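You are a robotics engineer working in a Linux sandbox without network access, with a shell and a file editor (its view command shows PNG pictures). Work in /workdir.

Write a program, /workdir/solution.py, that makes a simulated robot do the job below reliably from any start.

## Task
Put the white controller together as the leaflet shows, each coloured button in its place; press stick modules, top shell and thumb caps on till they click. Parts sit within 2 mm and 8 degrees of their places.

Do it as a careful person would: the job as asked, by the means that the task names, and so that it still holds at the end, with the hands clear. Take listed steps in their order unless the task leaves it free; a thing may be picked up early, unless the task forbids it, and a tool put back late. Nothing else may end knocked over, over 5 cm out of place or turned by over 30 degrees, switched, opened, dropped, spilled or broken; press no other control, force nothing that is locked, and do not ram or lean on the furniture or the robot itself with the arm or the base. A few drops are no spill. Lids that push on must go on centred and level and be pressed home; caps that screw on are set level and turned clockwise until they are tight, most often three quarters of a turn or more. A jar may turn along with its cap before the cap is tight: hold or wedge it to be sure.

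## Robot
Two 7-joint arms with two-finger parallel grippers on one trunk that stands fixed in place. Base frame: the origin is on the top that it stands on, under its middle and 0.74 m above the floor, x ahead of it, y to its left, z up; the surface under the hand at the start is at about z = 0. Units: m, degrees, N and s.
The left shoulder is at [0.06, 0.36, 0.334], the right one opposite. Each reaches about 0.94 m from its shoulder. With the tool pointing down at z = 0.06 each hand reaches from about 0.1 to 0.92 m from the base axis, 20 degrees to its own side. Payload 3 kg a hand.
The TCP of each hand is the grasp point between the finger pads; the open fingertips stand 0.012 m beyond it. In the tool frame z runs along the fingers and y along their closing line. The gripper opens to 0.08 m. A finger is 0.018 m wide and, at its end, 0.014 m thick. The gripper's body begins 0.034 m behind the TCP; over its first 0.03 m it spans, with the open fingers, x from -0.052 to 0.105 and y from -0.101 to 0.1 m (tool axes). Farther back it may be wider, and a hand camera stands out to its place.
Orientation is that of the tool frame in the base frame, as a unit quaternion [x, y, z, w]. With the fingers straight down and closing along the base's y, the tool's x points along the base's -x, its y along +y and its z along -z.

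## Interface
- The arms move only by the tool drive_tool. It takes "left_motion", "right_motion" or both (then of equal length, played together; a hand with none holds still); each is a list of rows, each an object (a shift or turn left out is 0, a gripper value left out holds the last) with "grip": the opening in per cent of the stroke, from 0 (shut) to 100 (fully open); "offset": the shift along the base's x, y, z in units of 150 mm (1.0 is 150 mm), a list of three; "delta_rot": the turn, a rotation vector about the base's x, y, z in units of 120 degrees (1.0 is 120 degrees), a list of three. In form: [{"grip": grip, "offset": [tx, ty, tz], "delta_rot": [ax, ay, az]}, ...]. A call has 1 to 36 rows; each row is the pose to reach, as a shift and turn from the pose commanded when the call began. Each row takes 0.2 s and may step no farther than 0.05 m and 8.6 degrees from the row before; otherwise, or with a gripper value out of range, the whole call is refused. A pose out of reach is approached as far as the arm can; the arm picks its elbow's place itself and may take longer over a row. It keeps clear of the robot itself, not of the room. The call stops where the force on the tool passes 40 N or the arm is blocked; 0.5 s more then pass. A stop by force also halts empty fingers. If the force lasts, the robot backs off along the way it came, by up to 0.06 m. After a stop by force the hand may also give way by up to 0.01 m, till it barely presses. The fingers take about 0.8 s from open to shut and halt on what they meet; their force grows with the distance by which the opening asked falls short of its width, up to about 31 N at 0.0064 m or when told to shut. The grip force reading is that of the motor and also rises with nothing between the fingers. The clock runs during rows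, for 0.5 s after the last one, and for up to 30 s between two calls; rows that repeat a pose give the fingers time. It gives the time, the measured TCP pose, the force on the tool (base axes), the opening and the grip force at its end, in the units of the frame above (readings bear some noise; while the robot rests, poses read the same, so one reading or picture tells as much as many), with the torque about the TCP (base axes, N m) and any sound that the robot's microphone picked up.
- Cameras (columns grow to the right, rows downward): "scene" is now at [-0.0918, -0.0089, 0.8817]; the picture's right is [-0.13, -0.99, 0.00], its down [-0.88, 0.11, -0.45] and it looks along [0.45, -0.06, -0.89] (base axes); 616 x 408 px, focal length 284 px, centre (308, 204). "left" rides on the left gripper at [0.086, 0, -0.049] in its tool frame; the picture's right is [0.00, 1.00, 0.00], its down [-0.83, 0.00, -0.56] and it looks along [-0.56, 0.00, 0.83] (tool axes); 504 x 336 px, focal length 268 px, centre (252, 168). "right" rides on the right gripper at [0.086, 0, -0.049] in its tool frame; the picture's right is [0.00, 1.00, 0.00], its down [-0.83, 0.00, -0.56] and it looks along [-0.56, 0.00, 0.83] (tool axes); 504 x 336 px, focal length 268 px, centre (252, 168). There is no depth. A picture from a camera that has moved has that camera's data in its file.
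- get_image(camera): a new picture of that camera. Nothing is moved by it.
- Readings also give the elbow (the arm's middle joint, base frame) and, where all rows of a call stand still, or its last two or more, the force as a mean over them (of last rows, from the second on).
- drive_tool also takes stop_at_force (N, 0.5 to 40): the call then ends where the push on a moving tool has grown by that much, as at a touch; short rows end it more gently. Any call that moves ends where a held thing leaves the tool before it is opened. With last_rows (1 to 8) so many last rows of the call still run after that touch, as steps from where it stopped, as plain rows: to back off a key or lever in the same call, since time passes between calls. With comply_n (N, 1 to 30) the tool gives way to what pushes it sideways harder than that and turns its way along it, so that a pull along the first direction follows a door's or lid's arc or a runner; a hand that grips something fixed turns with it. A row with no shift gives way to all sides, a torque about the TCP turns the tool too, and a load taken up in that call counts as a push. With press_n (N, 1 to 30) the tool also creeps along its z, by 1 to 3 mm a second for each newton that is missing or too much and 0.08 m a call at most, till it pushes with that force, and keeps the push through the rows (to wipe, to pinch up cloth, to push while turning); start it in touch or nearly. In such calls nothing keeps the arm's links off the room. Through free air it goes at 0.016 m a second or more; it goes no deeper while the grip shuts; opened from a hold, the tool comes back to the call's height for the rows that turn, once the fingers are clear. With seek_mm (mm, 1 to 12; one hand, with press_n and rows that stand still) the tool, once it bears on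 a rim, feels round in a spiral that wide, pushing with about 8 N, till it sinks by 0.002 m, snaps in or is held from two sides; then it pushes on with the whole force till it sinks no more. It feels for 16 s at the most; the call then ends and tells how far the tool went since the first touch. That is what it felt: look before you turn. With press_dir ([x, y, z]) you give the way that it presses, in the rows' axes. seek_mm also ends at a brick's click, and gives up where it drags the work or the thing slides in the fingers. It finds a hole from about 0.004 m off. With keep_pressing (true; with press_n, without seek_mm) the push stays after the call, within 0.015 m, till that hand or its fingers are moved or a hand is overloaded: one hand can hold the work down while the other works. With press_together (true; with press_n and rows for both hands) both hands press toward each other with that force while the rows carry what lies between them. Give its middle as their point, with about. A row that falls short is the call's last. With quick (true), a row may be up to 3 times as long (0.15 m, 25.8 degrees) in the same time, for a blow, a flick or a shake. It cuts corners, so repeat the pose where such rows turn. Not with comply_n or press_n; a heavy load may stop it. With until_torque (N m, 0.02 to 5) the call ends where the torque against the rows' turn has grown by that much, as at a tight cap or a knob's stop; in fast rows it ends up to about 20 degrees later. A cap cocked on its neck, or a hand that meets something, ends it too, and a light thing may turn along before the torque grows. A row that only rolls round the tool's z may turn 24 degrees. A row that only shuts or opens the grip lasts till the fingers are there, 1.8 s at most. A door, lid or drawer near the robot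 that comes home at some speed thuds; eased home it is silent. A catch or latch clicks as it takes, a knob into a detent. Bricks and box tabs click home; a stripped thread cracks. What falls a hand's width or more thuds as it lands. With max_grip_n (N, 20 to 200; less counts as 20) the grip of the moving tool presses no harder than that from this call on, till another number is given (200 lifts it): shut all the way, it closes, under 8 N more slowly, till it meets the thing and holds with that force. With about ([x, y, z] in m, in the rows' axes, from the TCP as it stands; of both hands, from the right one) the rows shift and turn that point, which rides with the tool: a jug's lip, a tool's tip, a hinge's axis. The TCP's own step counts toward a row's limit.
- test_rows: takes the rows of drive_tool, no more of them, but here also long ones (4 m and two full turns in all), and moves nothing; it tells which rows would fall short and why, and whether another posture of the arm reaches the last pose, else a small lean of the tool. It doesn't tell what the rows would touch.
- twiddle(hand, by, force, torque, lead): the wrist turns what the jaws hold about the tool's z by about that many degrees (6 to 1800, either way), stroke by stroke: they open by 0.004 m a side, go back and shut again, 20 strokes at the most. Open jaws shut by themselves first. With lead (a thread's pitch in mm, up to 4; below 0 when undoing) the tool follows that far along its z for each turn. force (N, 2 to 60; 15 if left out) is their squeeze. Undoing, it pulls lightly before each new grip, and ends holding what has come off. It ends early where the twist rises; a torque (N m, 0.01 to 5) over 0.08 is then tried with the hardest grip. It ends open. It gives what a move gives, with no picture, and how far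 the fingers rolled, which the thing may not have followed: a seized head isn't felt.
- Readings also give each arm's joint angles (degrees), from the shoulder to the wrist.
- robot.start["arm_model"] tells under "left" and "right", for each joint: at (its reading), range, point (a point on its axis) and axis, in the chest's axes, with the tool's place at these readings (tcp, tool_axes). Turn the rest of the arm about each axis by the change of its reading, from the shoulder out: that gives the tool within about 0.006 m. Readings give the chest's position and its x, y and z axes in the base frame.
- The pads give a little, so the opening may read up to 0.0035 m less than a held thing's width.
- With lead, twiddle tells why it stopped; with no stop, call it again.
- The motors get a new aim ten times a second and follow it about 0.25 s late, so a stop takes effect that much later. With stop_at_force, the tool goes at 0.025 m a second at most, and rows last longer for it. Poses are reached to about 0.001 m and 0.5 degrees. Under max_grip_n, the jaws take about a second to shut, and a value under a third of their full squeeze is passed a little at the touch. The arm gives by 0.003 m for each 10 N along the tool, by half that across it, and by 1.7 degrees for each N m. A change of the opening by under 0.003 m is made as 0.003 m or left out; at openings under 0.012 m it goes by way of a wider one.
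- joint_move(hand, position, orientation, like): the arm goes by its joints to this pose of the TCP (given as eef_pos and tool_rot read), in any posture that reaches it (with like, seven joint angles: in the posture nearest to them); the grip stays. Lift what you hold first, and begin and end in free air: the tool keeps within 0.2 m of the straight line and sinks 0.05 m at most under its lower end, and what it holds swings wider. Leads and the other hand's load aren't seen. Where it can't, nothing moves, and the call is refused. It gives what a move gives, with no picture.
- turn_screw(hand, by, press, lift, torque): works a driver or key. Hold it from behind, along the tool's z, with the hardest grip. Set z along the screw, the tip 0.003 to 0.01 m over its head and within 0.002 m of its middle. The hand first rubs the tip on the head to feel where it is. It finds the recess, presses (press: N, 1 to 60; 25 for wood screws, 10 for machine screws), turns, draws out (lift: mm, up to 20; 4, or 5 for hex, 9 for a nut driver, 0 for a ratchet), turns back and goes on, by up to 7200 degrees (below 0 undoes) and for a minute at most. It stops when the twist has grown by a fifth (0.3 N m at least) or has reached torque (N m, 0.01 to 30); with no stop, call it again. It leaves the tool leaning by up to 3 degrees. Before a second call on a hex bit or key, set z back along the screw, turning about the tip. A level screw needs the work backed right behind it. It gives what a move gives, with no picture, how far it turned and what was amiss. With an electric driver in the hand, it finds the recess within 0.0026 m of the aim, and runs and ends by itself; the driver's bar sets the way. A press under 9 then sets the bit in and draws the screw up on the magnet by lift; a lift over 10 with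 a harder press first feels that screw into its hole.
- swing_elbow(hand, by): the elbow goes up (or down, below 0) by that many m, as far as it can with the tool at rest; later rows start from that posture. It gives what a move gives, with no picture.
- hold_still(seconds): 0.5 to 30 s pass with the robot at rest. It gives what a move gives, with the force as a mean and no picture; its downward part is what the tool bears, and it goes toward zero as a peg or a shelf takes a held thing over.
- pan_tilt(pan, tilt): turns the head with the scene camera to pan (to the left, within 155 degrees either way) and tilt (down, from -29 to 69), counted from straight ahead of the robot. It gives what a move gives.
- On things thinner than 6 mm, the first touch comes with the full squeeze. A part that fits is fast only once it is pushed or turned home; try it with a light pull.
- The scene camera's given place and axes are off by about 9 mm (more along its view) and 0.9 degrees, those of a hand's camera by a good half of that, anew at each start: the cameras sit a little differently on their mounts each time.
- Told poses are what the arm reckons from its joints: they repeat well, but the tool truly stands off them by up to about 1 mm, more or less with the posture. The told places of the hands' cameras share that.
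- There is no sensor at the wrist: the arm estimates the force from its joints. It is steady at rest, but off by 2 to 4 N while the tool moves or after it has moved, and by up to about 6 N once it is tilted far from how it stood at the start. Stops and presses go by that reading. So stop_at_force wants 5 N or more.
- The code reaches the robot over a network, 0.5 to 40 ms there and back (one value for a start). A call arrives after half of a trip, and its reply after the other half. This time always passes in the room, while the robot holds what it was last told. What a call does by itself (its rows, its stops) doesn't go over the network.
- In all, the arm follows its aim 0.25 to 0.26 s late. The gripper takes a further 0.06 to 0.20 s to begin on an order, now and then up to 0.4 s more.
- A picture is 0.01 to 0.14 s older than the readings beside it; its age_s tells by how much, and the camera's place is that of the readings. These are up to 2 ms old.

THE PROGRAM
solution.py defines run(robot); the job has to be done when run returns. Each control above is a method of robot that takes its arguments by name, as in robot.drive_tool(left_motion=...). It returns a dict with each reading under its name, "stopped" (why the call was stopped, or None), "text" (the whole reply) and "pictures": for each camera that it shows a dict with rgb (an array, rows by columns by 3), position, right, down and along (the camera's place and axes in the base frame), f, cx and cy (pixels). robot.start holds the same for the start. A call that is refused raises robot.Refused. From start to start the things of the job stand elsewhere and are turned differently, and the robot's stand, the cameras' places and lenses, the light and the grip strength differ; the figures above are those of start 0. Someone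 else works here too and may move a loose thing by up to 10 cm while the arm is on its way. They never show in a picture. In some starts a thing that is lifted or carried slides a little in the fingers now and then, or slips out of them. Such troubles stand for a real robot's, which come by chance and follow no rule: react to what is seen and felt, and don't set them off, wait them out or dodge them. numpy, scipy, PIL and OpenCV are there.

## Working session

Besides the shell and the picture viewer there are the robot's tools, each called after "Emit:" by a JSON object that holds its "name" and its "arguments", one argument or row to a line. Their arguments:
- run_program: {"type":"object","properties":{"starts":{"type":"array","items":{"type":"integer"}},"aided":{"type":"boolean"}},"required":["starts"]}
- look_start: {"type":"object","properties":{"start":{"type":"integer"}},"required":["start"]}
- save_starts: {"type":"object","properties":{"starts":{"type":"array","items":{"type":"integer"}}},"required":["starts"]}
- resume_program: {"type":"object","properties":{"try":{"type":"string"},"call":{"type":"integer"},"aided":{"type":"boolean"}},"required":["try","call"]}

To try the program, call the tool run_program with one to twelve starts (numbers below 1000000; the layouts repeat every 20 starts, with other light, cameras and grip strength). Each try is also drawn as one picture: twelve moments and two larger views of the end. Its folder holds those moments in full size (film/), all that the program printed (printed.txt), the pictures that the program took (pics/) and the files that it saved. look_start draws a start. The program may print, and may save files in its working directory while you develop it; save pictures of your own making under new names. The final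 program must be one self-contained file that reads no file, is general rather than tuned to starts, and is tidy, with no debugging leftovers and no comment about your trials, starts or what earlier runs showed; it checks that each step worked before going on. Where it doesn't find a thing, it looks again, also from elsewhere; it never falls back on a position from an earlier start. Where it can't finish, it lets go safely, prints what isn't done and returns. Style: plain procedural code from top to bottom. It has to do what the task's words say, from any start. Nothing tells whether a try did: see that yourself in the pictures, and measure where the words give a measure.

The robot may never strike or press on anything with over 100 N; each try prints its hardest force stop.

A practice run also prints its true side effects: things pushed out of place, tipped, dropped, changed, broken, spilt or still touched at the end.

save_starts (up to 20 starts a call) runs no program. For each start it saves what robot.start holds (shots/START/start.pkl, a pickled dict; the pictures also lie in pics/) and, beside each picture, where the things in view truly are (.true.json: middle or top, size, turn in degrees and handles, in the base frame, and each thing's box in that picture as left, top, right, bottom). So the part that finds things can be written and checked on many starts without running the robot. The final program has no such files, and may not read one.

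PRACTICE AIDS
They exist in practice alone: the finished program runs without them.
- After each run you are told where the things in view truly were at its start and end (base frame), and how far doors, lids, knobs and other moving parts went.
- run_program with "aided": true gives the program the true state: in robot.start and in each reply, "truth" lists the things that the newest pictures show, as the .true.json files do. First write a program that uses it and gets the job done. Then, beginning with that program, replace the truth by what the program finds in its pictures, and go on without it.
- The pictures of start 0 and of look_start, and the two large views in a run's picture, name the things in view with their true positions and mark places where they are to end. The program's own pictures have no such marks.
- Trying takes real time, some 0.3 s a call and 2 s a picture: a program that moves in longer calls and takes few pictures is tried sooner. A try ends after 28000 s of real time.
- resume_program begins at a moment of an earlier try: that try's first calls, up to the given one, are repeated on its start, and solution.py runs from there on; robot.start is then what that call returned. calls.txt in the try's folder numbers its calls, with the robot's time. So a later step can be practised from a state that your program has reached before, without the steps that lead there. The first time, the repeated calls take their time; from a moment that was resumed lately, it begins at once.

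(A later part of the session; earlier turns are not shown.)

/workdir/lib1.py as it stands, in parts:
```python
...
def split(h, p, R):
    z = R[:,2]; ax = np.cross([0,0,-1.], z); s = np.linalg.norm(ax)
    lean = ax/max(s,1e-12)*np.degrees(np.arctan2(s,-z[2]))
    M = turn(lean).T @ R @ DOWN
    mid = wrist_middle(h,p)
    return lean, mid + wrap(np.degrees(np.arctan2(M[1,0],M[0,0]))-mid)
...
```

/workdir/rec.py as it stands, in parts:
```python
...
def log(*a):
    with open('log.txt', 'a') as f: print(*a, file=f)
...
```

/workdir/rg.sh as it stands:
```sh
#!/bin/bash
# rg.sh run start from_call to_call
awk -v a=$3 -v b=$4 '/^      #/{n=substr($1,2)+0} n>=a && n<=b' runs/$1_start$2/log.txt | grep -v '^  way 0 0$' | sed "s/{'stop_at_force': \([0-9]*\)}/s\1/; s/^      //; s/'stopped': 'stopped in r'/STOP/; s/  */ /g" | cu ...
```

Emit:
{"name": "run_program", "arguments": {
  "starts": [0,2,3,4,5,6,12,13,14,15,16,17],
  "aided": true
}}

```text
start 0: the program ran to its end; ended at 1110 s after 735 calls; force stops 0; side effects: none; picture: runs/028_start0/film.png
truly, at the start (base frame, m): rumble motor middle [0.468, 0.047, 0.019], turned 63.0 degrees; rumble motor middle [0.399, -0.095, 0.019], turned -167.0 degrees; controller battery middle [0.454, -0.05, 0.011], turned -166.0 degrees; controller board middle [0.272, 0.227, 0.011], turned 129.0 degrees; button pad middle [0.482, -0.224, 0.009], turned -94.0 degrees; direction pad middle [0.196, -0.236, 0.009], turned -86.0 degrees; stick module middle [0.3, -0.138, 0.015], turned -66.0 degrees; top shell middle [0.398, 0.21, 0.016], turned -90.0 degrees; controller leaflet middle [0.614, 0.052, 0.133], turned -87.0 degrees; seal tester power switch middle [0.855, -0.156, 0.198], turned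 to -12.0 degrees (shut -12.0, open 12.0); seal tester test button middle [0.9, -0.157, 0.198], slid to -0.0 (shut 0.0, open 0.003); work tray middle [0.345, 0.03, 0.008], turned -90.0 degrees; lower shell middle [0.316, 0.03, 0.017], turned -90.0 degrees; phone middle [0.95, 0.0, 0.145], turned 87.0 degrees; seal tester middle [0.95, -0.296, 0.197], turned -180.0 degrees
truly, at the end (base frame, m): controller board middle [0.339, 0.03, 0.022], turned -90.0 degrees; button pad middle [0.342, -0.012, 0.026], turned -179.0 degrees; teal button middle [0.342, 0.0, 0.033], turned -29.0 degrees; direction pad middle [0.342, 0.072, 0.032], turned 0.0 degrees; stick module middle [0.325, 0.015, 0.034], turned 90.0 degrees; stick module middle [0.325, 0.045, 0.034], turned -90.0 degrees; top shell middle [0.316, 0.03, 0.029], turned -90.0 degrees; thumb cap middle [0.325, 0.045, 0.046], turned 81.0 degrees; thumb cap middle [0.325, 0.015, 0.046], turned -87.0 degrees; seal tester lid middle [0.95, -0.291, 0.282], turned to -0.0 degrees (shut 0.0, open 100.0); seal tester middle [0.95, -0.296, 0.197], turned -180.0 degrees
truly, parts that move: seal tester power switch turns from -12 (shut) to 12 (open) degrees: -12 at the start, -12 to -12 on the way, -12 at the end; seal tester test button slides from 0 (shut) to 3 (open) mm: -0 at the start, -0 to -0 on the way, -0 at the end; seal tester lid turns from 0 (shut) to 100 (open) degrees: -0 at the start, -0 to -0 on the way, -0 at the end

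start 2: the program ran to its end; ended at 1504 s after 999 calls; force stops 4, the hardest at 40 N; side effects: none; picture: runs/028_start2/film.png
truly, at the start (base frame, m): rumble motor middle [0.45, -0.109, 0.019], turned -173.0 degrees; rumble motor middle [0.44, -0.036, 0.019], turned -70.0 degrees; controller battery middle [0.373, -0.112, 0.011], turned -90.0 degrees; controller board middle [0.273, 0.21, 0.011], turned -90.0 degrees; button pad middle [0.487, -0.226, 0.007], turned 36.0 degrees; yellow button middle [0.453, 0.049, 0.016], turned -23.0 degrees; orange button middle [0.487, 0.105, 0.009], turned 52.0 degrees; teal button middle [0.483, -0.092, 0.009], turned 76.0 degrees; direction pad middle [0.417, -0.295, 0.009], turned 23.0 degrees; stick module middle [0.313, -0.1, 0.018], turned -90.0 degrees; stick module middle [0.313, -0.15, 0.018], turned -90.0 degrees; top shell middle [0.398, 0.21, 0.016], turned -90.0 degrees; thumb cap middle [0.257, -0.1, 0.014], turned -90.0 degrees; thumb cap middle [0.257, -0.15, 0.014], turned -90.0 degrees; controller leaflet middle [0.609, 0.046, 0.133], turned -90.0 degrees; phone middle [0.95, 0.0, 0.145], turned 87.0 degrees
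truly, at the end (base frame, m): controller board middle [0.423, 0.15, 0.024], turned -99.0 degrees; yellow button middle [0.434, 0.105, 0.034], turned -44.0 degrees; purple button middle [0.419, 0.095, 0.035], turned 122.0 degrees; orange button middle [0.409, 0.11, 0.036], turned 53.0 degrees; teal button middle [0.424, 0.119, 0.035], turned 24.0 degrees; direction pad middle [0.435, 0.19, 0.034], turned -9.0 degrees; stick module middle [0.414, 0.166, 0.037], turned -99.0 degrees; stick module middle [0.409, 0.137, 0.037], turned -100.0 degrees; top shell middle [0.401, 0.153, 0.034], turned -99.0 degrees; thumb cap middle [0.415, 0.166, 0.049], turned -102.0 degrees; thumb cap middle [0.437, -0.072, 0.014], turned -138.0 degrees; seal tester lid middle [0.95, -0.291, 0.282], turned to -0.0 degrees (shut 0.0, open 100.0); seal tester middle [0.95, -0.296, 0.197], turned -180.0 degrees
truly, parts that move: seal tester lid turns from 0 (shut) to 100 (open) degrees: -0 at the start, -0 to -0 on the way, -0 at the end
Not finished: the cap could not be put in - still to be put in: cap

start 3: the program ran to its end; ended at 1011 s after 528 calls; force stops 0; side effects: none; picture: runs/028_start3/film.png
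truly, at the start (base frame, m): rumble motor middle [0.454, 0.008, 0.019], turned -156.0 degrees; rumble motor middle [0.401, 0.06, 0.019], turned 18.0 degrees; controller battery middle [0.39, -0.149, 0.011], turned 25.0 degrees; controller board middle [0.295, 0.221, 0.011], turned -78.0 degrees; button pad middle [0.281, -0.248, 0.008], turned -35.0 degrees; teal button middle [0.463, 0.084, 0.016], turned 140.0 degrees; direction pad middle [0.457, -0.272, 0.009], turned 82.0 degrees; top shell middle [0.397, 0.21, 0.016], turned -90.0 degrees; controller leaflet middle [0.599, 0.066, 0.133], turned -92.0 degrees; seal tester power switch middle [0.855, -0.155, 0.198], turned to -12.0 degrees (shut -12.0, open 12.0); work tray middle [0.345, 0.03, 0.008], turned -90.0 degrees; lower shell middle [0.316, 0.03, 0.017], turned -90.0 degrees; seal tester lid middle [0.95, -0.291, 0.282], turned to -0.0 degrees (shut 0.0, open 100.0)
truly, at the end (base frame, m): rumble motor middle [0.454, 0.008, 0.019], turned -156.0 degrees; rumble motor middle [0.401, 0.06, 0.019], turned 18.0 degrees; controller battery middle [0.335, 0.029, 0.014], turned 89.0 degrees; controller board middle [0.295, 0.221, 0.011], turned -78.0 degrees; button pad middle [0.281, -0.248, 0.008], turned -35.0 degrees; yellow button middle [0.413, 0.025, 0.016], turned 77.0 degrees; purple button middle [0.434, -0.042, 0.016], turned 35.0 degrees; orange button middle [0.385, 0.012, 0.016], turned -95.0 degrees; teal button middle [0.463, 0.084, 0.016], turned 140.0 degrees; direction pad middle [0.457, -0.272, 0.009], turned 82.0 degrees; stick module middle [0.325, -0.088, 0.015], turned -4.0 degrees; top shell middle [0.397, 0.21, 0.016], turned -90.0 degrees; thumb cap middle [0.257, -0.1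, 0.014], turned -90.0 degrees; thumb cap middle [0.262, -0.135, 0.014], turned -117.0 degrees; seal tester lid middle [0.95, -0.291, 0.282], turned to -0.0 degrees (shut 0.0, open 100.0); seal tester middle [0.95, -0.296, 0.197], turned -180.0 degrees
truly, parts that move: seal tester power switch turns from -12 (shut) to 12 (open) degrees: -12 at the start, -12 to -12 on the way, -12 at the end; seal tester lid turns from 0 (shut) to 100 (open) degrees: -0 at the start, -0 to -0 on the way, -0 at the end
Not finished: the battery could not be put in - still to be put in: battery, motor, motor, board, module, module, direction pad, button pad, teal button, yellow button, purple button, orange button, top shell, cap, cap

start 4: the program ran to its end; ended at 1694 s after 1008 calls; force stops 0; side effects: none; picture: runs/028_start4/film.png
truly, at the start (base frame, m): rumble motor middle [0.499, -0.018, 0.01], turned -98.0 degrees; rumble motor middle [0.439, -0.007, 0.019], turned -163.0 degrees; controller battery middle [0.393, -0.096, 0.011], turned -36.0 degrees; controller board middle [0.259, 0.149, 0.011], turned -3.0 degrees; button pad middle [0.362, -0.225, 0.01], turned 28.0 degrees; direction pad middle [0.485, -0.192, 0.013], turned 178.0 degrees; top shell middle [0.398, 0.21, 0.016], turned -90.0 degrees; controller leaflet middle [0.608, 0.016, 0.133], turned -90.0 degrees; seal tester power switch middle [0.855, -0.156, 0.198], turned to -12.0 degrees (shut -12.0, open 12.0); seal tester lid middle [0.95, -0.291, 0.282], turned to -0.0 degrees (shut 0.0, open 100.0); seal tester middle [0.95, -0.296, 0.197], turned -180.0 degrees; work tray middle [0.345, 0.03, 0.008], turned -90.0 degrees; lower shell middle [0.316, 0.03,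 0.017], turned -90.0 degrees
truly, at the end (base frame, m): controller board middle [0.338, 0.03, 0.022], turned -90.0 degrees; teal button middle [0.342, 0.001, 0.033], turned -127.0 degrees; direction pad middle [0.342, 0.072, 0.032], turned 90.0 degrees; stick module middle [0.325, 0.045, 0.034], turned 0.0 degrees; stick module middle [0.325, 0.015, 0.034], turned 0.0 degrees; top shell middle [0.315, 0.03, 0.029], turned -90.0 degrees; thumb cap middle [0.325, 0.045, 0.046], turned 74.0 degrees; thumb cap middle [0.325, 0.015, 0.046], turned 158.0 degrees; seal tester lid middle [0.95, -0.291, 0.282], turned to -0.0 degrees (shut 0.0, open 100.0); seal tester middle [0.95, -0.296, 0.197], turned -180.0 degrees; controller leaflet middle [0.608, 0.016, 0.133], turned -90.0 degrees
truly, parts that move: seal tester power switch turns from -12 (shut) to 12 (open) degrees: -12 at the start, -12 to -12 on the way, -12 at the end; seal tester lid turns from 0 (shut) to 100 (open) degrees: -0 at the start, -0 to -0 on the way, -0 at the end

start 5: the program ran to its end; ended at 796 s after 532 calls; force stops 0; side effects: none; picture: runs/028_start5/film.png
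truly, at the start (base frame, m): rumble motor middle [0.488, -0.027, 0.012], turned -112.0 degrees; rumble motor middle [0.473, 0.055, 0.019], turned -139.0 degrees; controller battery middle [0.373, -0.112, 0.011], turned -90.0 degrees; controller board middle [0.273, 0.21, 0.011], turned -90.0 degrees; button pad middle [0.279, -0.212, 0.01], turned 123.0 degrees; purple button middle [0.437, 0.007, 0.016], turned -88.0 degrees; orange button middle [0.457, -0.123, 0.016], turned -78.0 degrees; direction pad middle [0.3, -0.321, 0.009], turned -3.0 degrees; top shell middle [0.398, 0.21, 0.016], turned -90.0 degrees; controller leaflet middle [0.618, 0.034, 0.133], turned -89.0 degrees; work tray middle [0.345, 0.03, 0.008], turned -90.0 degrees; lower shell middle [0.316, 0.03, 0.017], turned -90.0 degrees; seal tester lid middle [0.95, -0.291, 0.282], turned to -0.0 degrees (shut 0.0, open 100.0)
truly, at the end (base frame, m): controller board middle [0.339, 0.031, 0.022], turned -91.0 degrees; button pad middle [0.342, -0.011, 0.026], turned 89.0 degrees; yellow button middle [0.354, -0.011, 0.033], turned -153.0 degrees; teal button middle [0.342, 0.001, 0.033], turned 9.0 degrees; direction pad middle [0.343, 0.073, 0.032], turned -1.0 degrees; stick module middle [0.326, 0.046, 0.034], turned -91.0 degrees; stick module middle [0.325, 0.016, 0.034], turned -90.0 degrees; top shell middle [0.316, 0.031, 0.029], turned -90.0 degrees; thumb cap middle [0.326, 0.046, 0.046], turned -90.0 degrees; thumb cap middle [0.325, 0.016, 0.046], turned -90.0 degrees; seal tester lid middle [0.95, -0.291, 0.282], turned to -0.0 degrees (shut 0.0, open 100.0); seal tester middle [0.95, -0.296, 0.197], turned -180.0 degrees
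truly, parts that move: seal tester lid turns from 0 (shut) to 100 (open) degrees: -0 at the start, -0 to -0 on the way, -0 at the end

start 6: the program ran to its end; ended at 908 s after 615 calls; force stops 0; side effects: none; picture: runs/028_start6/film.png
truly, at the start (base frame, m): rumble motor middle [0.504, -0.017, 0.01], turned -94.0 degrees; controller battery middle [0.373, -0.112, 0.011], turned -90.0 degrees; controller board middle [0.273, 0.21, 0.011], turned -90.0 degrees; button pad middle [0.222, -0.289, 0.003], turned -150.0 degrees; yellow button middle [0.489, 0.229, 0.009], turned -21.0 degrees; direction pad middle [0.163, -0.251, 0.009], turned 176.0 degrees; top shell middle [0.398, 0.21, 0.016], turned -90.0 degrees; controller leaflet middle [0.616, -0.014, 0.133], turned -91.0 degrees; work tray middle [0.345, 0.03, 0.008], turned -90.0 degrees; lower shell middle [0.316, 0.03, 0.017], turned -90.0 degrees; seal tester lid middle [0.95, -0.291, 0.282], turned to -0.0 degrees (shut 0.0, open 100.0); phone middle [0.95, 0.0, 0.145], turned 87.0 degrees; seal tester middle [0.95, -0.296, 0.197], turned -180.0 degrees
truly, at the end (base frame, m): teal button middle [0.342, 0.0, 0.033], turned -140.0 degrees; direction pad middle [0.342, 0.072, 0.032], turned 180.0 degrees; stick module middle [0.325, 0.045, 0.034], turned 0.0 degrees; stick module middle [0.325, 0.015, 0.034], turned -90.0 degrees; top shell middle [0.316, 0.03, 0.029], turned -90.0 degrees; thumb cap middle [0.325, 0.045, 0.046], turned -93.0 degrees; thumb cap middle [0.325, 0.015, 0.046], turned 160.0 degrees; seal tester lid middle [0.95, -0.291, 0.282], turned to -0.0 degrees (shut 0.0, open 100.0); seal tester middle [0.95, -0.296, 0.197], turned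 -180.0 degrees; controller leaflet middle [0.616, -0.014, 0.133], turned -91.0 degrees
truly, parts that move: seal tester lid turns from 0 (shut) to 100 (open) degrees: -0 at the start, -0 to -0 on the way, -0 at the end

start 12: the program ran to its end; ended at 1400 s after 904 calls; force stops 0; side effects: none; picture: runs/028_start12/film.png
truly, at the start (base frame, m): rumble motor middle [0.47, -0.113, 0.019], turned 141.0 degrees; controller battery middle [0.373, -0.162, 0.011], turned -90.0 degrees; controller board middle [0.273, 0.16, 0.011], turned -90.0 degrees; button pad middle [0.28, -0.364, 0.003], turned -76.0 degrees; orange button middle [0.489, -0.026, 0.009], turned 91.0 degrees; direction pad middle [0.399, -0.324, 0.009], turned 150.0 degrees; top shell middle [0.38, 0.173, 0.016], turned 82.0 degrees; controller leaflet middle [0.61, -0.02, 0.133], turned -90.0 degrees; work tray middle [0.345, -0.02, 0.008], turned -90.0 degrees; lower shell middle [0.316, -0.02, 0.017], turned -90.0 degrees; phone middle [0.95, -0.05, 0.145], turned 87.0 degrees; seal tester lid middle [0.95, -0.341, 0.282], turned to -0.0 degrees (shut 0.0, open 100.0)
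truly, at the end (base frame, m): yellow button middle [0.355, -0.062, 0.033], turned 150.0 degrees; purple button middle [0.343, -0.074, 0.033], turned 169.0 degrees; orange button middle [0.33, -0.062, 0.033], turned 93.0 degrees; teal button middle [0.343, -0.05, 0.033], turned -9.0 degrees; direction pad middle [0.342, 0.022, 0.032], turned -179.0 degrees; stick module middle [0.325, -0.005, 0.034], turned 1.0 degrees; stick module middle [0.326, -0.035, 0.034], turned 91.0 degrees; top shell middle [0.316, -0.02, 0.029], turned -90.0 degrees; thumb cap middle [0.325, -0.005, 0.046], turned 121.0 degrees; thumb cap middle [0.326, -0.035, 0.046], turned 29.0 degrees; seal tester lid middle [0.95, -0.341, 0.282], turned to -0.0 degrees (shut 0.0, open 100.0); seal tester middle [0.95, -0.346, 0.197], turned -180.0 degrees; controller leaflet middle [0.61, -0.02, 0.133], turned -90.0 degrees
truly, parts that move: seal tester lid turns from 0 (shut) to 100 (open) degrees: -0 at the start, -0 to -0 on the way, -0 at the end

start 13: the program ran to its end; ended at 1804 s after 1161 calls; force stops 0; side effects: none; picture: runs/028_start13/film.png
truly, at the start (base frame, m): rumble motor middle [0.503, -0.123, 0.01], turned -93.0 degrees; rumble motor middle [0.439, -0.095, 0.019], turned -27.0 degrees; controller battery middle [0.373, -0.112, 0.011], turned -90.0 degrees; controller board middle [0.255, 0.217, 0.011], turned -171.0 degrees; button pad middle [0.471, -0.231, 0.01], turned -79.0 degrees; direction pad middle [0.343, -0.211, 0.016], turned 86.0 degrees; stick module middle [0.289, -0.093, 0.015], turned 122.0 degrees; top shell middle [0.398, 0.21, 0.016], turned -90.0 degrees; controller leaflet middle [0.621, 0.034, 0.133], turned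 -90.0 degrees; seal tester lid middle [0.95, -0.291, 0.282], turned to -0.0 degrees (shut 0.0, open 100.0); seal tester middle [0.95, -0.296, 0.197], turned -180.0 degrees; phone middle [0.95, 0.0, 0.145], turned 87.0 degrees
truly, at the end (base frame, m): controller board middle [0.337, 0.03, 0.022], turned -90.0 degrees; teal button middle [0.34, 0.001, 0.033], turned -33.0 degrees; direction pad middle [0.34, 0.072, 0.032], turned -180.0 degrees; stick module middle [0.324, 0.045, 0.034], turned 90.0 degrees; stick module middle [0.324, 0.016, 0.034], turned -90.0 degrees; top shell middle [0.314, 0.03, 0.029], turned -90.0 degrees; thumb cap middle [0.324, 0.045, 0.046], turned -84.0 degrees; thumb cap middle [0.324, 0.016, 0.046], turned 2.0 degrees; seal tester lid middle [0.95, -0.291, 0.282], turned to -0.0 degrees (shut 0.0, open 100.0); seal tester middle [0.95, -0.296, 0.197], turned -180.0 degrees
truly, parts that move: seal tester lid turns from 0 (shut) to 100 (open) degrees: -0 at the start, -0 to -0 on the way, -0 at the end

start 14: the program ran to its end; ended at 1461 s after 821 calls; force stops 0; side effects: none; picture: runs/028_start14/film.png
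truly, at the start (base frame, m): rumble motor middle [0.404, 0.04, 0.019], turned 18.0 degrees; rumble motor middle [0.464, -0.149, 0.019], turned -116.0 degrees; controller battery middle [0.402, -0.041, 0.011], turned -107.0 degrees; controller board middle [0.273, 0.21, 0.011], turned -90.0 degrees; button pad middle [0.373, -0.195, 0.01], turned -90.0 degrees; orange button middle [0.486, -0.046, 0.009], turned -50.0 degrees; direction pad middle [0.396, -0.294, 0.009], turned 32.0 degrees; top shell middle [0.397, 0.21, 0.016], turned -90.0 degrees; controller leaflet middle [0.608, 0.003, 0.133], turned -90.0 degrees; seal tester power switch middle [0.855, -0.155, 0.198], turned to -12.0 degrees (shut -12.0, open 12.0); work tray middle [0.345, 0.03, 0.008], turned -90.0 degrees; lower shell middle [0.316, 0.03, 0.017], turned -90.0 degrees; seal tester lid middle [0.95, -0.291, 0.282], turned to -0.0 degrees (shut 0.0, open 100.0)
truly, at the end (base frame, m): rumble motor middle [0.241, 0.151, 0.022], turned -90.0 degrees; rumble motor middle [0.263, 0.161, 0.02], turned -150.0 degrees; controller board middle [0.292, 0.208, 0.026], turned -92.0 degrees; button pad middle [0.373, -0.195, 0.01], turned -90.0 degrees; yellow button middle [0.462, 0.008, 0.016], turned -179.0 degrees; purple button middle [0.353, -0.09, 0.016], turned -14.0 degrees; orange button middle [0.486, -0.046, 0.009], turned -50.0 degrees; teal button middle [0.469, 0.094, 0.016], turned 96.0 degrees; direction pad middle [0.396, -0.294, 0.009], turned 32.0 degrees; stick module middle [0.313, -0.1, 0.018], turned -90.0 degrees; stick module middle [0.313, -0.15, 0.018], turned -90.0 degrees; top shell middle [0.397, 0.21, 0.016], turned -90.0 degrees; thumb cap middle [0.275, -0.084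, 0.014], turned -172.0 degrees; thumb cap middle [0.257, -0.15, 0.014], turned -90.0 degrees; seal tester lid middle [0.95, -0.291, 0.282], turned to -0.0 degrees (shut 0.0, open 100.0); seal tester middle [0.95, -0.296, 0.197], turned -180.0 degrees
truly, parts that move: seal tester power switch turns from -12 (shut) to 12 (open) degrees: -12 at the start, -12 to -12 on the way, -12 at the end; seal tester lid turns from 0 (shut) to 100 (open) degrees: -0 at the start, -0 to -0 on the way, -0 at the end
Not finished: the board could not be put in - still to be put in: board, module, module, direction pad, button pad, teal button, yellow button, purple button, orange button, top shell, cap, cap

start 15: the program ran to its end; ended at 1585 s after 896 calls; force stops 0; side effects: none; picture: runs/028_start15/film.png
truly, at the start (base frame, m): rumble motor middle [0.395, 0.025, 0.019], turned 106.0 degrees; rumble motor middle [0.441, -0.096, 0.019], turned 33.0 degrees; controller battery middle [0.423, 0.082, 0.011], turned -136.0 degrees; controller board middle [0.296, 0.232, 0.011], turned -81.0 degrees; button pad middle [0.236, -0.208, 0.01], turned 77.0 degrees; orange button middle [0.484, 0.015, 0.005], turned -92.0 degrees; teal button middle [0.421, -0.028, 0.016], turned 162.0 degrees; direction pad middle [0.437, -0.3, 0.009], turned 66.0 degrees; stick module middle [0.328, -0.087, 0.015], turned 63.0 degrees; stick module middle [0.313, -0.15, 0.018], turned -90.0 degrees; top shell middle [0.397, 0.21, 0.016], turned -90.0 degrees; controller leaflet middle [0.614, 0.026, 0.133], turned -90.0 degrees; work tray middle [0.345, 0.03, 0.008], turned -90.0 degrees; lower shell middle [0.316, 0.03, 0.017], turned -90.0 degrees
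truly, at the end (base frame, m): rumble motor middle [0.438, 0.07, 0.019], turned 149.0 degrees; rumble motor middle [0.286, -0.022, 0.024], turned -95.0 degrees; controller battery middle [0.334, 0.031, 0.014], turned -92.0 degrees; controller board middle [0.296, 0.233, 0.011], turned -81.0 degrees; button pad middle [0.237, -0.207, 0.01], turned 77.0 degrees; purple button middle [0.404, -0.058, 0.016], turned 180.0 degrees; orange button middle [0.484, 0.015, 0.005], turned -92.0 degrees; teal button middle [0.42, -0.028, 0.016], turned 162.0 degrees; direction pad middle [0.437, -0.3, 0.009], turned 66.0 degrees; stick module middle [0.328, -0.087, 0.015], turned 60.0 degrees; stick module middle [0.313, -0.149, 0.018], turned -90.0 degrees; top shell middle [0.396, 0.21, 0.016], turned -90.0 degrees; thumb cap middle [0.257, -0.099, 0.014], turned -90.0 degrees; thumb cap middle [0.27, -0.14, 0.014], turned -96.0 degrees; seal tester lid middle [0.95, -0.291, 0.282], turned to -0.0 degrees (shut 0.0, open 100.0); seal tester middle [0.95, -0.296, 0.197], turned -180.0 degrees
truly, parts that move: seal tester lid turns from 0 (shut) to 100 (open) degrees: -0 at the start, -0 to -0 on the way, -0 at the end
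Not finished: the motor could not be put in - still to be put in: motor, board, module, module, direction pad, button pad, teal button, yellow button, purple button, orange button, top shell, cap, cap

start 16: the program ran to its end; ended at 1749 s after 992 calls; force stops 2, the hardest at 41 N; side effects: none; picture: runs/028_start16/film.png
truly, at the start (base frame, m): rumble motor middle [0.491, 0.096, 0.01], turned -89.0 degrees; rumble motor middle [0.394, 0.078, 0.019], turned -74.0 degrees; controller battery middle [0.444, -0.039, 0.011], turned 64.0 degrees; controller board middle [0.273, 0.21, 0.011], turned -90.0 degrees; button pad middle [0.477, -0.196, 0.01], turned -1.0 degrees; orange button middle [0.46, 0.045, 0.016], turned 22.0 degrees; direction pad middle [0.442, -0.309, 0.009], turned 57.0 degrees; top shell middle [0.398, 0.21, 0.016], turned -90.0 degrees; seal tester power switch middle [0.855, -0.156, 0.198], turned to -12.0 degrees (shut -12.0, open 12.0); controller leaflet middle [0.618, 0.06, 0.133], turned -88.0 degrees; work tray middle [0.345, 0.03, 0.008], turned -90.0 degrees; lower shell middle [0.316, 0.03, 0.017], turned -90.0 degrees; seal tester middle [0.95, -0.296, 0.197], turned -180.0 degrees
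truly, at the end (base frame, m): button pad middle [0.381, 0.112, 0.026], turned 179.0 degrees; yellow button middle [0.38, 0.099, 0.033], turned 99.0 degrees; purple button middle [0.368, 0.112, 0.033], turned -22.0 degrees; orange button middle [0.381, 0.125, 0.033], turned -112.0 degrees; teal button middle [0.393, 0.112, 0.033], turned -83.0 degrees; direction pad middle [0.465, 0.111, 0.032], turned 0.0 degrees; stick module middle [0.438, 0.129, 0.034], turned 180.0 degrees; stick module middle [0.408, 0.129, 0.034], turned 90.0 degrees; top shell middle [0.422, 0.138, 0.029], turned 180.0 degrees; thumb cap middle [0.303, 0.051, 0.014], turned -92.0 degrees; thumb cap middle [0.438, 0.129, 0.046], turned -22.0 degrees; seal tester lid middle [0.95, -0.291, 0.282], turned to -0.0 degrees (shut 0.0, open 100.0); seal tester middle [0.95, -0.296, 0.197], turned -180.0 degrees
truly, parts that move: seal tester power switch turns from -12 (shut) to 12 (open) degrees: -12 at the start, -12 to -12 on the way, -12 at the end; seal tester lid turns from 0 (shut) to 100 (open) degrees: -0 at the start, -0 to -0 on the way, -0 at the end
Not finished: the cap could not be put in - still to be put in: cap

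start 17: the program ran to its end; ended at 2046 s after 1205 calls; force stops 1, the hardest at 40 N; side effects: none; picture: runs/028_start17/film.png
truly, at the start (base frame, m): rumble motor middle [0.401, 0.096, 0.019], turned 156.0 degrees; rumble motor middle [0.471, -0.123, 0.019], turned 59.0 degrees; controller battery middle [0.406, -0.128, 0.011], turned 171.0 degrees; controller board middle [0.259, 0.192, 0.011], turned 23.0 degrees; button pad middle [0.348, -0.282, 0.003], turned 71.0 degrees; yellow button middle [0.429, -0.044, 0.016], turned 79.0 degrees; purple button middle [0.484, -0.045, 0.005], turned -89.0 degrees; orange button middle [0.443, 0.03, 0.016], turned -5.0 degrees; teal button middle [0.465, -0.018, 0.016], turned 174.0 degrees; direction pad middle [0.448, -0.219, 0.016], turned -13.0 degrees; top shell middle [0.398, 0.21, 0.016], turned -90.0 degrees; controller leaflet middle [0.604, 0.023, 0.133], turned -88.0 degrees; work tray middle [0.345, 0.03, 0.008], turned -90.0 degrees; lower shell middle [0.316, 0.03, 0.017], turned -90.0 degrees
truly, at the end (base frame, m): controller board middle [0.338, 0.03, 0.022], turned -90.0 degrees; teal button middle [0.342, 0.0, 0.033], turned 162.0 degrees; direction pad middle [0.342, 0.071, 0.032], turned 0.0 degrees; stick module middle [0.325, 0.045, 0.034], turned -90.0 degrees; stick module middle [0.325, 0.015, 0.034], turned -90.0 degrees; top shell middle [0.316, 0.029, 0.029], turned -90.0 degrees; thumb cap middle [0.325, 0.045, 0.046], turned -69.0 degrees; thumb cap middle [0.325, 0.015, 0.046], turned -81.0 degrees; seal tester lid middle [0.95, -0.291, 0.282], turned to -0.0 degrees (shut 0.0, open 100.0); seal tester middle [0.95, -0.296, 0.197], turned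 -180.0 degrees; controller leaflet middle [0.604, 0.023, 0.133], turned -88.0 degrees
truly, parts that move: seal tester lid turns from 0 (shut) to 100 (open) degrees: -0 at the start, -0 to -0 on the way, -0 at the end
```

```bash
cd /workdir; cat > drops.py <<'EOF'
import sys,glob,re
for d in sorted(glob.glob('runs/%s_start*'%sys.argv[1]),key=lambda d:int(d.split('start')[1])):
    if len(sys.argv)>2 and d.split('start')[1] not in sys.argv[2:]: continue
    out=[];on=False;call=''
    for l in open(d+'/log.txt'):
        w=l.split()
        if l.startswith('      #'): call=w[0]; continue
        if l.startswith('STEP'):
            if on: out.append('OK\n')
            on=False; step=l[5:].split(' t=')[0]
        elif w[0]=='DROP': on=True; out.append('  '+' '.join(w[1:])+' '+call+':')
        elif w[0]=='LOST' and not on: on=True; out.append('  REAL '+step+' '+call+':')
        elif on:
            if w[0]=='stray': out.append('S(t%s %s)'%(w[-3],w[-1]))
            elif w[0]=='seen': out.append('seen(t%s %s)'%(w[-5].split('.')[0],w[-1]))
            elif w[0] in('DRAG','LOST','SLID','STUCK'): out.append(w[0]+(call if w[0]=='DRAG' else ''))
            elif w[0]=='GRASP': out.append('miss'+call)
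            elif w[0]=='taken': out.append('take'+call)
            elif w[0]=='put': out.append('put')
            elif w[0]=='NO': out.append('noplan')
            elif w[0]=='CHECK': out.append('check')
    print(d[5:]); print('',' '.join(out))
EOF
python drops.py 028
```

```text
028_start0
   REAL motor #146: seen(t0 0.50) take#187 check OK
   purple button 0 0 #465: LOST S(t5 0.55) seen(t1 0.49) take#510 put seen(t0 0.74) take#558 check OK

028_start2
   motor 40 28 #102: LOST S(t1 0.54) seen(t0 0.52) take#151 check OK
   cap 12 12 #519: LOST S(t20 0.57) seen(t20 0.56) take#562 put S(t10 0.56) seen(t8 0.48) take#611 put put put S(t64 0.31) noplan DRAG#652 S(t150 0.28) seen(t0 0.71) take#696 put seen(t0 0.63) take#749 put S(t3 0.27) seen(t0 0.70) take#801 put seen(t0 0.63) take#854 put S(t76 0.38) noplan DRAG#897 S(t161 0.31) noplan S(t161 0.33) noplan STUCK
028_start3
   battery 0 0 #80: LOST S(t2 0.73) seen(t1 0.69) miss#123 S(t1 0.77) seen(t0 0.76) miss#166 S(t2 0.70) seen(t1 0.75) miss#208 S(t1 0.78) S(t2 0.70) seen(t0 0.79) miss#288 S(t2 0.70) seen(t1 0.59) miss#331 S(t1 0.77) seen(t0 0.72) miss#374 S(t2 0.73) S(t1 0.78) seen(t0 0.74) miss#448 S(t2 0.70) seen(t2 0.82) miss#490 S(t1 0.78) STUCK
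028_start4
   board 40 28 #189: LOST S(t29 0.60) noplan DRAG#223 S(t24 0.55) noplan DRAG#260 S(t16 0.30) noplan DRAG#295 noplan DRAG#332 noplan DRAG#367 seen(t0 0.38) take#413 check OK
   direction pad 25 20 #529: LOST seen(t87 0.42) take#574 put seen(t0 0.53) take#593 check OK
   orange button 0 0 #713: LOST S(t4 0.51) seen(t1 0.42) take#758 put seen(t0 0.60) take#806 check OK
   cap 40 28 #902: LOST S(t1 0.56) seen(t1 0.58) take#947 put seen(t0 0.66) take#994
028_start5
   yellow button 40 28 #307: LOST seen(t84 0.46) take#350 put seen(t91 0.70) seen(t89 0.51) take#380 put seen(t0 0.59) take#398 check OK

028_start6
   cap 12 12 #506: LOST S(t1 0.63) seen(t0 0.62) take#551 put seen(t0 0.67) take#599
028_start12
   battery 12 12 #80: LOST S(t7 0.70) seen(t6 0.75) miss#125 S(t8 0.75) seen(t7 0.77) take#166 put seen(t0 0.76) take#215 check OK
   cap 12 12 #639: LOST S(t1 0.59) seen(t0 0.62) take#682 put seen(t0 0.65) take#732 OK
   cap 0 0 #754: LOST S(t1 0.60) seen(t0 0.64) miss#795 S(t22 0.60) seen(t22 0.62) take#838 put seen(t0 0.63) take#886
028_start13
   battery 12 12 #80: LOST S(t6 0.72) seen(t5 0.76) take#125 put seen(t0 0.78) take#174 check OK
   motor 12 12 #322: LOST S(t1 0.60) seen(t1 0.59) take#367 put seen(t0 0.52) take#415 check OK
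   board 12 12 #445: LOST S(t6 0.59) seen(t5 0.48) take#493 put seen(t0 0.51) take#545 check OK
   module 25 20 #591: LOST S(t1 0.65) seen(t1 0.65) take#634 put seen(t0 0.76) take#687 OK
   direction pad 40 28 #755: LOST seen(t90 0.55) take#800 put seen(t0 0.66) take#820 check OK
   purple button 25 20 #924: LOST seen(t91 0.57) take#969 put seen(t0 0.69) take#986 check OK

028_start14
   motor 0 0 #102: LOST S(t1 0.61) seen(t1 0.57) take#148 put seen(t0 0.54) take#200 check OK
   motor 40 28 #230: LOST S(t0 0.62) seen(t0 0.57) take#275 put seen(t0 0.54) take#326 check OK
   REAL board #355: seen(t0 0.48) take#404 LOST seen(t6 0.24) S(t6 0.55) seen(t6 0.41) take#493 put seen(t13 0.08) seen(t0 0.45) take#585 check seen(t6 0.40) take#607 put S(t34 0.09) noplan S(t14 0.07) noplan DRAG#678 S(t36 0.09) seen(t0 0.23) S(t24 0.09) noplan S(t52 0.07) noplan S(t29 0.10) STUCK
028_start15
   motor 0 0 #138: LOST S(t1 0.49) seen(t0 0.53) take#184 put seen(t0 0.51) take#233 SLID put seen(t0 0.56) take#287 check OK
   REAL motor #429: S(t2 0.60) seen(t0 0.55) take#470 put seen(t0 0.59) take#519 SLID put seen(t0 0.54) take#580 put seen(t0 0.56) take#633 put put seen(t0 0.53) take#684 put put seen(t0 0.58) take#738 SLID put put seen(t0 0.53) take#796 put put seen(t0 0.54) take#850 put put STUCK
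028_start16
   cap 25 20 #549: LOST S(t80 0.24) seen(t0 0.68) take#597 OK

028_start17
   REAL board #155: S(t12 0.51) noplan DRAG#192 seen(t3 0.38) take#243 LOST seen(t0 0.23) S(t10 0.09) noplan S(t4 0.22) seen(t9 0.57) take#360 put seen(t0 0.45) take#376 check OK
   button pad 0 0 #488: LOST S(t169 0.51) noplan DRAG#524 S(t152 0.29) seen(t179 0.13) S(t152 0.31) noplan DRAG#599 S(t0 0.53) seen(t0 0.52) take#645 put seen(t0 0.61) take#692 LOST S(t157 0.41) seen(t31 0.55) take#738 put seen(t0 0.58) take#785 check OK
   yellow button 40 28 #835: LOST S(t176 0.48) seen(t1 0.55) take#881 put S(t121 0.28) seen(t0 0.54) take#928 check OK
   purple button 0 0 #993: LOST S(t5 0.47) seen(t2 0.47) take#1038 put SLID put seen(t0 0.61) take#1088 check OK
```

```bash
cd /workdir && ./rg.sh 028 14 345 357 | cut -c1-170; echo; ./rg.sh 028 14 398 409 | cut -c1-170; echo; ./rg.sh 028 17 146 157 | cut -c1-170; echo;  ./rg.sh 028 17 238 248 | cut -c1-170; echo; ./rg.sh 028 17 688 698 | cut -c1-170; echo; ./rg.sh 028 0 139 148 | cut -c1-170
```

```text
#345 r drive [272.8 269.4 61.4] err [-0.1 -0.2 -0.1] F [-0.8, -1.2, -1.0] gap 56.4 [ 62 42 10 100 -10 39 -13] 
#347 r drive [273.8 229.3 33.5] err [ 0.7 -0.3 0. ] F [-0.2, 0.9, 0.2] gap 56.4 [ 60 40 9 108 -11 32 -13] 
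 seen board [273.23 209.97 10.44] moved [-0.17 0.38 0. ] tilt 0.0 yaw -90 score 0.48
 plan board right direct [272.95 229.97 20.29 0. 0. 0. 90.18] 56.3
#349 r drive [273.7 229.3 33.5] err [ 0.7 -0.7 0. ] F [-0.2, 0.8, 0.2] gap 56.4 [ 60 40 10 108 -11 32 -13] 
#350 r drive s8 [273. 229.8 25.2] err [ 0. -0.2 -0.1] F [-1.0, 0.4, -2.8] gap 56.4 [ 61 42 9 108 -11 32 -13] 
#351 r drive s8 [273.1 230. 19.3] err [0.1 0. 0.5] F [-1.8, 0.8, 0.7] gap 56.4 [ 61 42 9 107 -12 31 -12] 
#352 r drive [273.1 230. 19.3] err [0.1 0. 0.5] F [-2.2, 1.5, -1.0] gap 45.2 [ 61 42 9 107 -12 31 -12] 
 taken 0.52 [-0.09 -0.01 -0.06] gap 45.2
#354 r drive [273.2 229.9 28.3] err [ 0.2 -0.1 -0.5] F [-0.6, 0.5, -1.3] gap 45.2 [ 61 41 9 108 -11 32 -12] 
 way 0.0 rows [29, 55, 55, 78, 78, 78] j3 9
#355 r drive [276.7 221.8 57. ] err [-60.6 131.9 -20.9] F [-1.4, 1.9, -3.0] gap 38.8 [ 59 37 10 111 -11 33 -13] {STOP}
 LOST
#356 r drive [276.7 221.9 56.8] err [ 0. 0.1 -0.2] F [-1.5, 1.6, -3.4] gap 56.8 [ 59 37 10 111 -11 33 -13] 
#357 r drive [276.5 221.6 69.4] err [-0.2 -0.2 0.4] F [-3.4, -0.3, -1.1] gap 56.8 [ 59 35 11 111 -11 34 -14] 
 way -1.1 joints [69, 107, 107, 191, 191, 191] j3 11

#398 r drive [273.8 233.3 33.3] err [ 0.7 -0.5 -0.2] F [-1.8, 1.6, 0.0] gap 56.8 [ 69 40 1 107 -1 32 -19] 
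#399 r drive s8 [272.8 233.3 25.4] err [-0.3 -0.5 0.1] F [-3.0, -0.9, -1.1] gap 56.8 [ 69 41 1 107 -1 32 -19] 
#400 r drive s8 [273.7 234.4 25.2] err [0.2 0.1 0. ] F [-2.2, -0.5, -1.9] gap 56.8 [ 69 42 1 107 -1 32 -19] 
#401 r drive s8 [273.7 234.3 25.2] err [ 0.6 0.4 -0.1] F [-2.2, -0.5, -1.9] gap 56.8 [ 69 42 1 107 -1 32 -19] 
#402 r drive s8 [272.5 233.1 25.1] err [-0.2 -0.4 -0.2] F [-3.2, 0.0, -2.1] gap 56.8 [ 69 41 1 107 -2 31 -19] 
#403 r drive s8 [272.7 233.7 19. ] err [-0. 0.2 0.2] F [-0.2, 0.4, -0.8] gap 56.8 [ 69 42 1 107 -2 31 -19] 
#404 r drive [272.8 233.6 19. ] err [0.1 0.1 0.2] F [-0.3, -0.8, -0.5] gap 45.2 [ 69 42 1 107 -2 31 -19] 
 taken 0.52 [-0. -0.12 0.2 ] gap 45.2
#406 r drive [272.4 233.3 29. ] err [-0.3 -0.2 0.2] F [-2.7, 0.2, -1.4] gap 45.2 [ 69 41 2 107 -2 32 -19] 
 way 0.0 rows [29, 55, 55, 78, 78, 78] j3 2
#407 r drive [318. 132.8 71.2] err [-19.7 43.4 -6.4] F [-1.6, -0.3, -0.2] gap 38.4 [ 62 27 0 126 0 27 -28] {STOP}
 LOST
#408 r drive [318. 132.5 71. ] err [ 0. -0.3 -0.2] F [-1.2, -0.8, -2.0] gap 56.4 [ 62 27 0 126 0 27 -28] 
#409 r drive [318. 132.8 83.1] err [ 0. 0. -0.1] F [-0.2, 0.1, -2.1] gap 56.4 [ 62 25 0 126 0 29 -28] 
 way -1.1 joints [83, 121, 121, 191, 191, 191] j3 0

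#146 r drive s8 [277.3 200.3 24.6] err [-0.2 0.7 -0.6] F [0.9, 0.1, 1.9] gap 56.8 [ 68 38 1 114 -1 28 -134] 
#147 r drive s8 [277.4 199.2 25.7] err [-0.2 0.3 -0. ] F [1.3, 0.0, 1.5] gap 56.8 [ 68 38 1 114 -1 28 -134] 
#148 r drive s8 [278. 199. 19.4] err [0.4 0.1 0.2] F [0.6, 0.4, 2.5] gap 56.8 [ 68 39 1 114 -1 28 -134] 
#149 r drive [278. 198.9 19.5] err [ 0.4 -0. 0.3] F [0.5, 0.4, 1.2] gap 45.2 [ 68 39 1 114 -1 28 -134] 
 taken 0.46 [-1.21 -0.36 -0.05] gap 45.2
#151 r drive [277.9 198.7 28.9] err [ 0.3 -0.2 -0.3] F [0.9, -0.3, -0.7] gap 45.2 [ 68 37 1 114 -1 28 -134] 
 way 0.7 rows [29, 55, 55, 62, 62, 62] j3 1
#152 r drive [315.2 95.5 59. ] err [-25.4 73.8 -3. ] F [0.8, 0.8, 0.1] gap 38.8 [ 75 25 -13 132 14 24 -86] {STOP}
 way 0.9 rows [59, 59, 59, 78, 78, 78] j3 -13
#153 r drive [338.2 49.6 78. ] err [ 0.3 -0.3 0. ] F [0.8, -0.4, 0.7] gap 38.8 [ 83 21 -24 137 21 25 -49] 
#155 r drive [338. 10.4 50.4] err [-0.1 0.5 0.4] F [0.2, -0.9, 0.0] gap 38.8 [ 78 22 -20 142 24 19 -55] 
 LOST
#157 r drive [338. 10.4 50.4] err [-0.1 0.5 0.4] F [0.2, -0.8, 0.0] gap 56.4 [ 78 22 -20 142 24 19 -55] 

#239 r drive [269.7 150.3 54.2] err [ 0.1 -0.5 0.4] F [0.7, -0.2, 1.8] gap 55.8 [ 65 29 3 126 -3 26 -88] 
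#240 r drive [269.7 150.3 54.2] err [ 0.1 -0.5 0.4] F [0.7, -0.2, 1.8] gap 55.8 [ 65 29 3 126 -3 26 -88] 
#241 r drive s8 [269.9 150.8 29. ] err [0.3 0. 0.2] F [1.1, 0.2, 1.0] gap 55.8 [ 65 32 3 125 -3 23 -87] 
#242 r drive s8 [269.7 150.7 22.8] err [ 0.1 -0.1 0.5] F [1.7, -0.5, 2.6] gap 55.8 [ 65 33 3 124 -4 22 -87] 
#243 r drive [269.7 150.7 22.8] err [ 0.1 -0.1 0.5] F [1.5, -0.5, 2.7] gap 45.2 [ 65 33 3 124 -4 22 -87] 
 taken 0.35 [-1.23 -0.08 -0.01] gap 45.2
#245 r drive [269.7 150.6 32.4] err [ 0.1 -0.2 0.1] F [1.8, -0.2, -0.6] gap 45.2 [ 66 32 2 125 -2 23 -88] 
 way 0.0 rows [32, 55, 55, 78, 78, 78] j3 2
#246 r drive [278.5 142. 58.7] err [-58.9 52. -19. ] F [0.2, -0.1, 1.0] gap 38.4 [ 66 28 0 127 0 26 -81] {STOP}
 LOST
#247 r drive [278.6 141.9 58.7] err [ 0.1 -0.1 0. ] F [0.4, -0.1, 1.0] gap 56.4 [ 66 28 0 127 0 26 -81] 
#248 r drive [278.7 142.1 70.7] err [0.2 0.1 0. ] F [-0.1, -1.1, -0.1] gap 56.4 [ 66 26 0 127 0 27 -81] 
 way -1.1 joints [71, 108, 108, 191, 191, 191] j3 0

#689 l drive [ 398.2 -129.6 33.4] err [ 0.6 -0.4 -0.2] F [0.5, 1.8, 0.6] gap 49.6 [ 48 36 7 116 -9 28 -58] 
#690 l drive s8 [ 397.5 -129.3 27.2] err [-0.1 -0.1 -0.1] F [0.8, 0.0, 0.3] gap 49.6 [ 48 37 7 116 -9 28 -58] 
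#691 l drive s8 [ 397.1 -129.2 21.6] err [-0.5 0. -0.7] F [1.2, 0.2, 1.0] gap 49.6 [ 48 38 7 115 -9 27 -58] 
#692 l drive [ 397.4 -129.2 22.7] err [-0.2 0. 0.4] F [0.1, 0.9, 0.6] gap 38.1 [ 48 38 7 115 -9 27 -58] 
 taken 0.58 [ 0.89 -0.09 0.04] gap 38.1
#694 l drive [ 397.2 -129.3 32. ] err [-0.4 -0.1 -0.3] F [1.4, 1.4, -0.6] gap 38.1 [ 48 37 7 116 -9 28 -58] 
 way 0.0 rows [32, 67, 67, 80, 80, 80] j3 7
#695 l drive [343.7 -52.9 79.8] err [ 0.3 0.1 -0.3] F [0.4, -0.7, -0.3] gap 31.3 [ 53 19 2 137 -1 24 -33] {STOP}
 LOST
#696 l drive [343.5 -52.9 80. ] err [-0.2 0. 0.2] F [0.6, 0.0, -0.1] gap 49.3 [ 53 19 2 137 -1 24 -33] 
#697 l drive [343.4 -52.8 92.4] err [-0.3 0.1 0.6] F [1.2, 0.7, -0.3] gap 49.3 [ 52 17 3 137 -1 25 -33] 
 way -1.1 joints [92, 127, 127, 191, 191, 191] j3 3
#698 l drive [343.3 -52.9 126.8] err [-0.4 0. -0.2] F [-2.1, 0.7, -0.8] gap 79.9 [ 52 12 3 138 -1 30 -33] 

#139 r drive s8 [398.4 -95.8 34.2] err [-0.6 -0.6 -0.7] F [-0.8, -0.5, -0.6] gap 29.6 [ 35 20 2 149 -2 11 -81] 
#140 r drive s8 [399.7 -95. 35.3] err [ 0. -0.4 -0.3] F [0.6, -0.4, -0.9] gap 29.6 [ 35 20 2 148 -2 11 -81] 
#141 r drive s8 [399.5 -95. 35.2] err [ 0.3 -0.2 -0.1] F [0.7, -0.5, -0.8] gap 29.6 [ 35 20 2 148 -2 11 -81] 
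#142 r drive s8 [399.2 -95.3 29.9] err [-0. -0.5 -0.4] F [1.1, 0.4, 0.1] gap 29.6 [ 35 21 2 148 -3 10 -80] 
#143 r drive [399.2 -95.3 30.1] err [-0. -0.5 -0.2] F [0.9, 0.3, 0.3] gap 18.5 [ 35 21 2 148 -3 10 -80] 
 taken 0.66 [-0.77 -0.19 0.02] gap 18.5
#145 r drive [398.9 -95.7 39.9] err [-0.3 -0.9 -0.4] F [1.2, -0.8, -1.1] gap 18.5 [ 35 19 2 149 -2 12 -80] 
 way 0.4 rows [40, 66, 130, 79, 79, 79] j3 2
#146 r drive [269.4 -47.2 85.7] err [17.8 -8.5 6.9] F [0.9, -0.6, 0.2] gap 12.6 [ 39 5 16 160 -5 15 -125] {STOP}
 LOST
#147 r drive [269.4 -47.2 85.8] err [0. 0. 0.1] F [1.0, -1.1, -0.2] gap 30.3 [ 39 5 16 160 -5 15 -125] 
#148 r drive [269.7 -47. 97.5] err [ 0.3 0.2 -0.2] F [-0.2, -0.1, -1.3] gap 30.3 [ 39 2 17 160 -2 18 -128] 
 way -1.1 joints [98, 141, 141, 191, 191, 191] j3 17
```

```bash
cd /workdir; ls exp; cat exp/slip*.py 2>/dev/null | head -40; grep -h -A1 -B1 -E "grip force|LOST" runs/02[0-3]*/log.txt | cut -c1-110 | grep -E "grip force|LOST|gap 4[6-9]" | head -40
```

```text
board.py
drop.py
e1.py
e2.py
e3.py
e4.py
e5.py
e6.py
e7.py
inj.py
jm.py
grip force 34.5
      #221 r drive  [267.3 237.   41.6] err [-0.2 -0.6 -0.2] F [-0.4, 1.3, 0.5] gap 46.1 [ 79  40  -8 107   9 
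LOST 355.9
grip force 27.5
LOST 372.9
grip force 34.3
grip force 28.3
grip force 34.5
LOST 410.1
```

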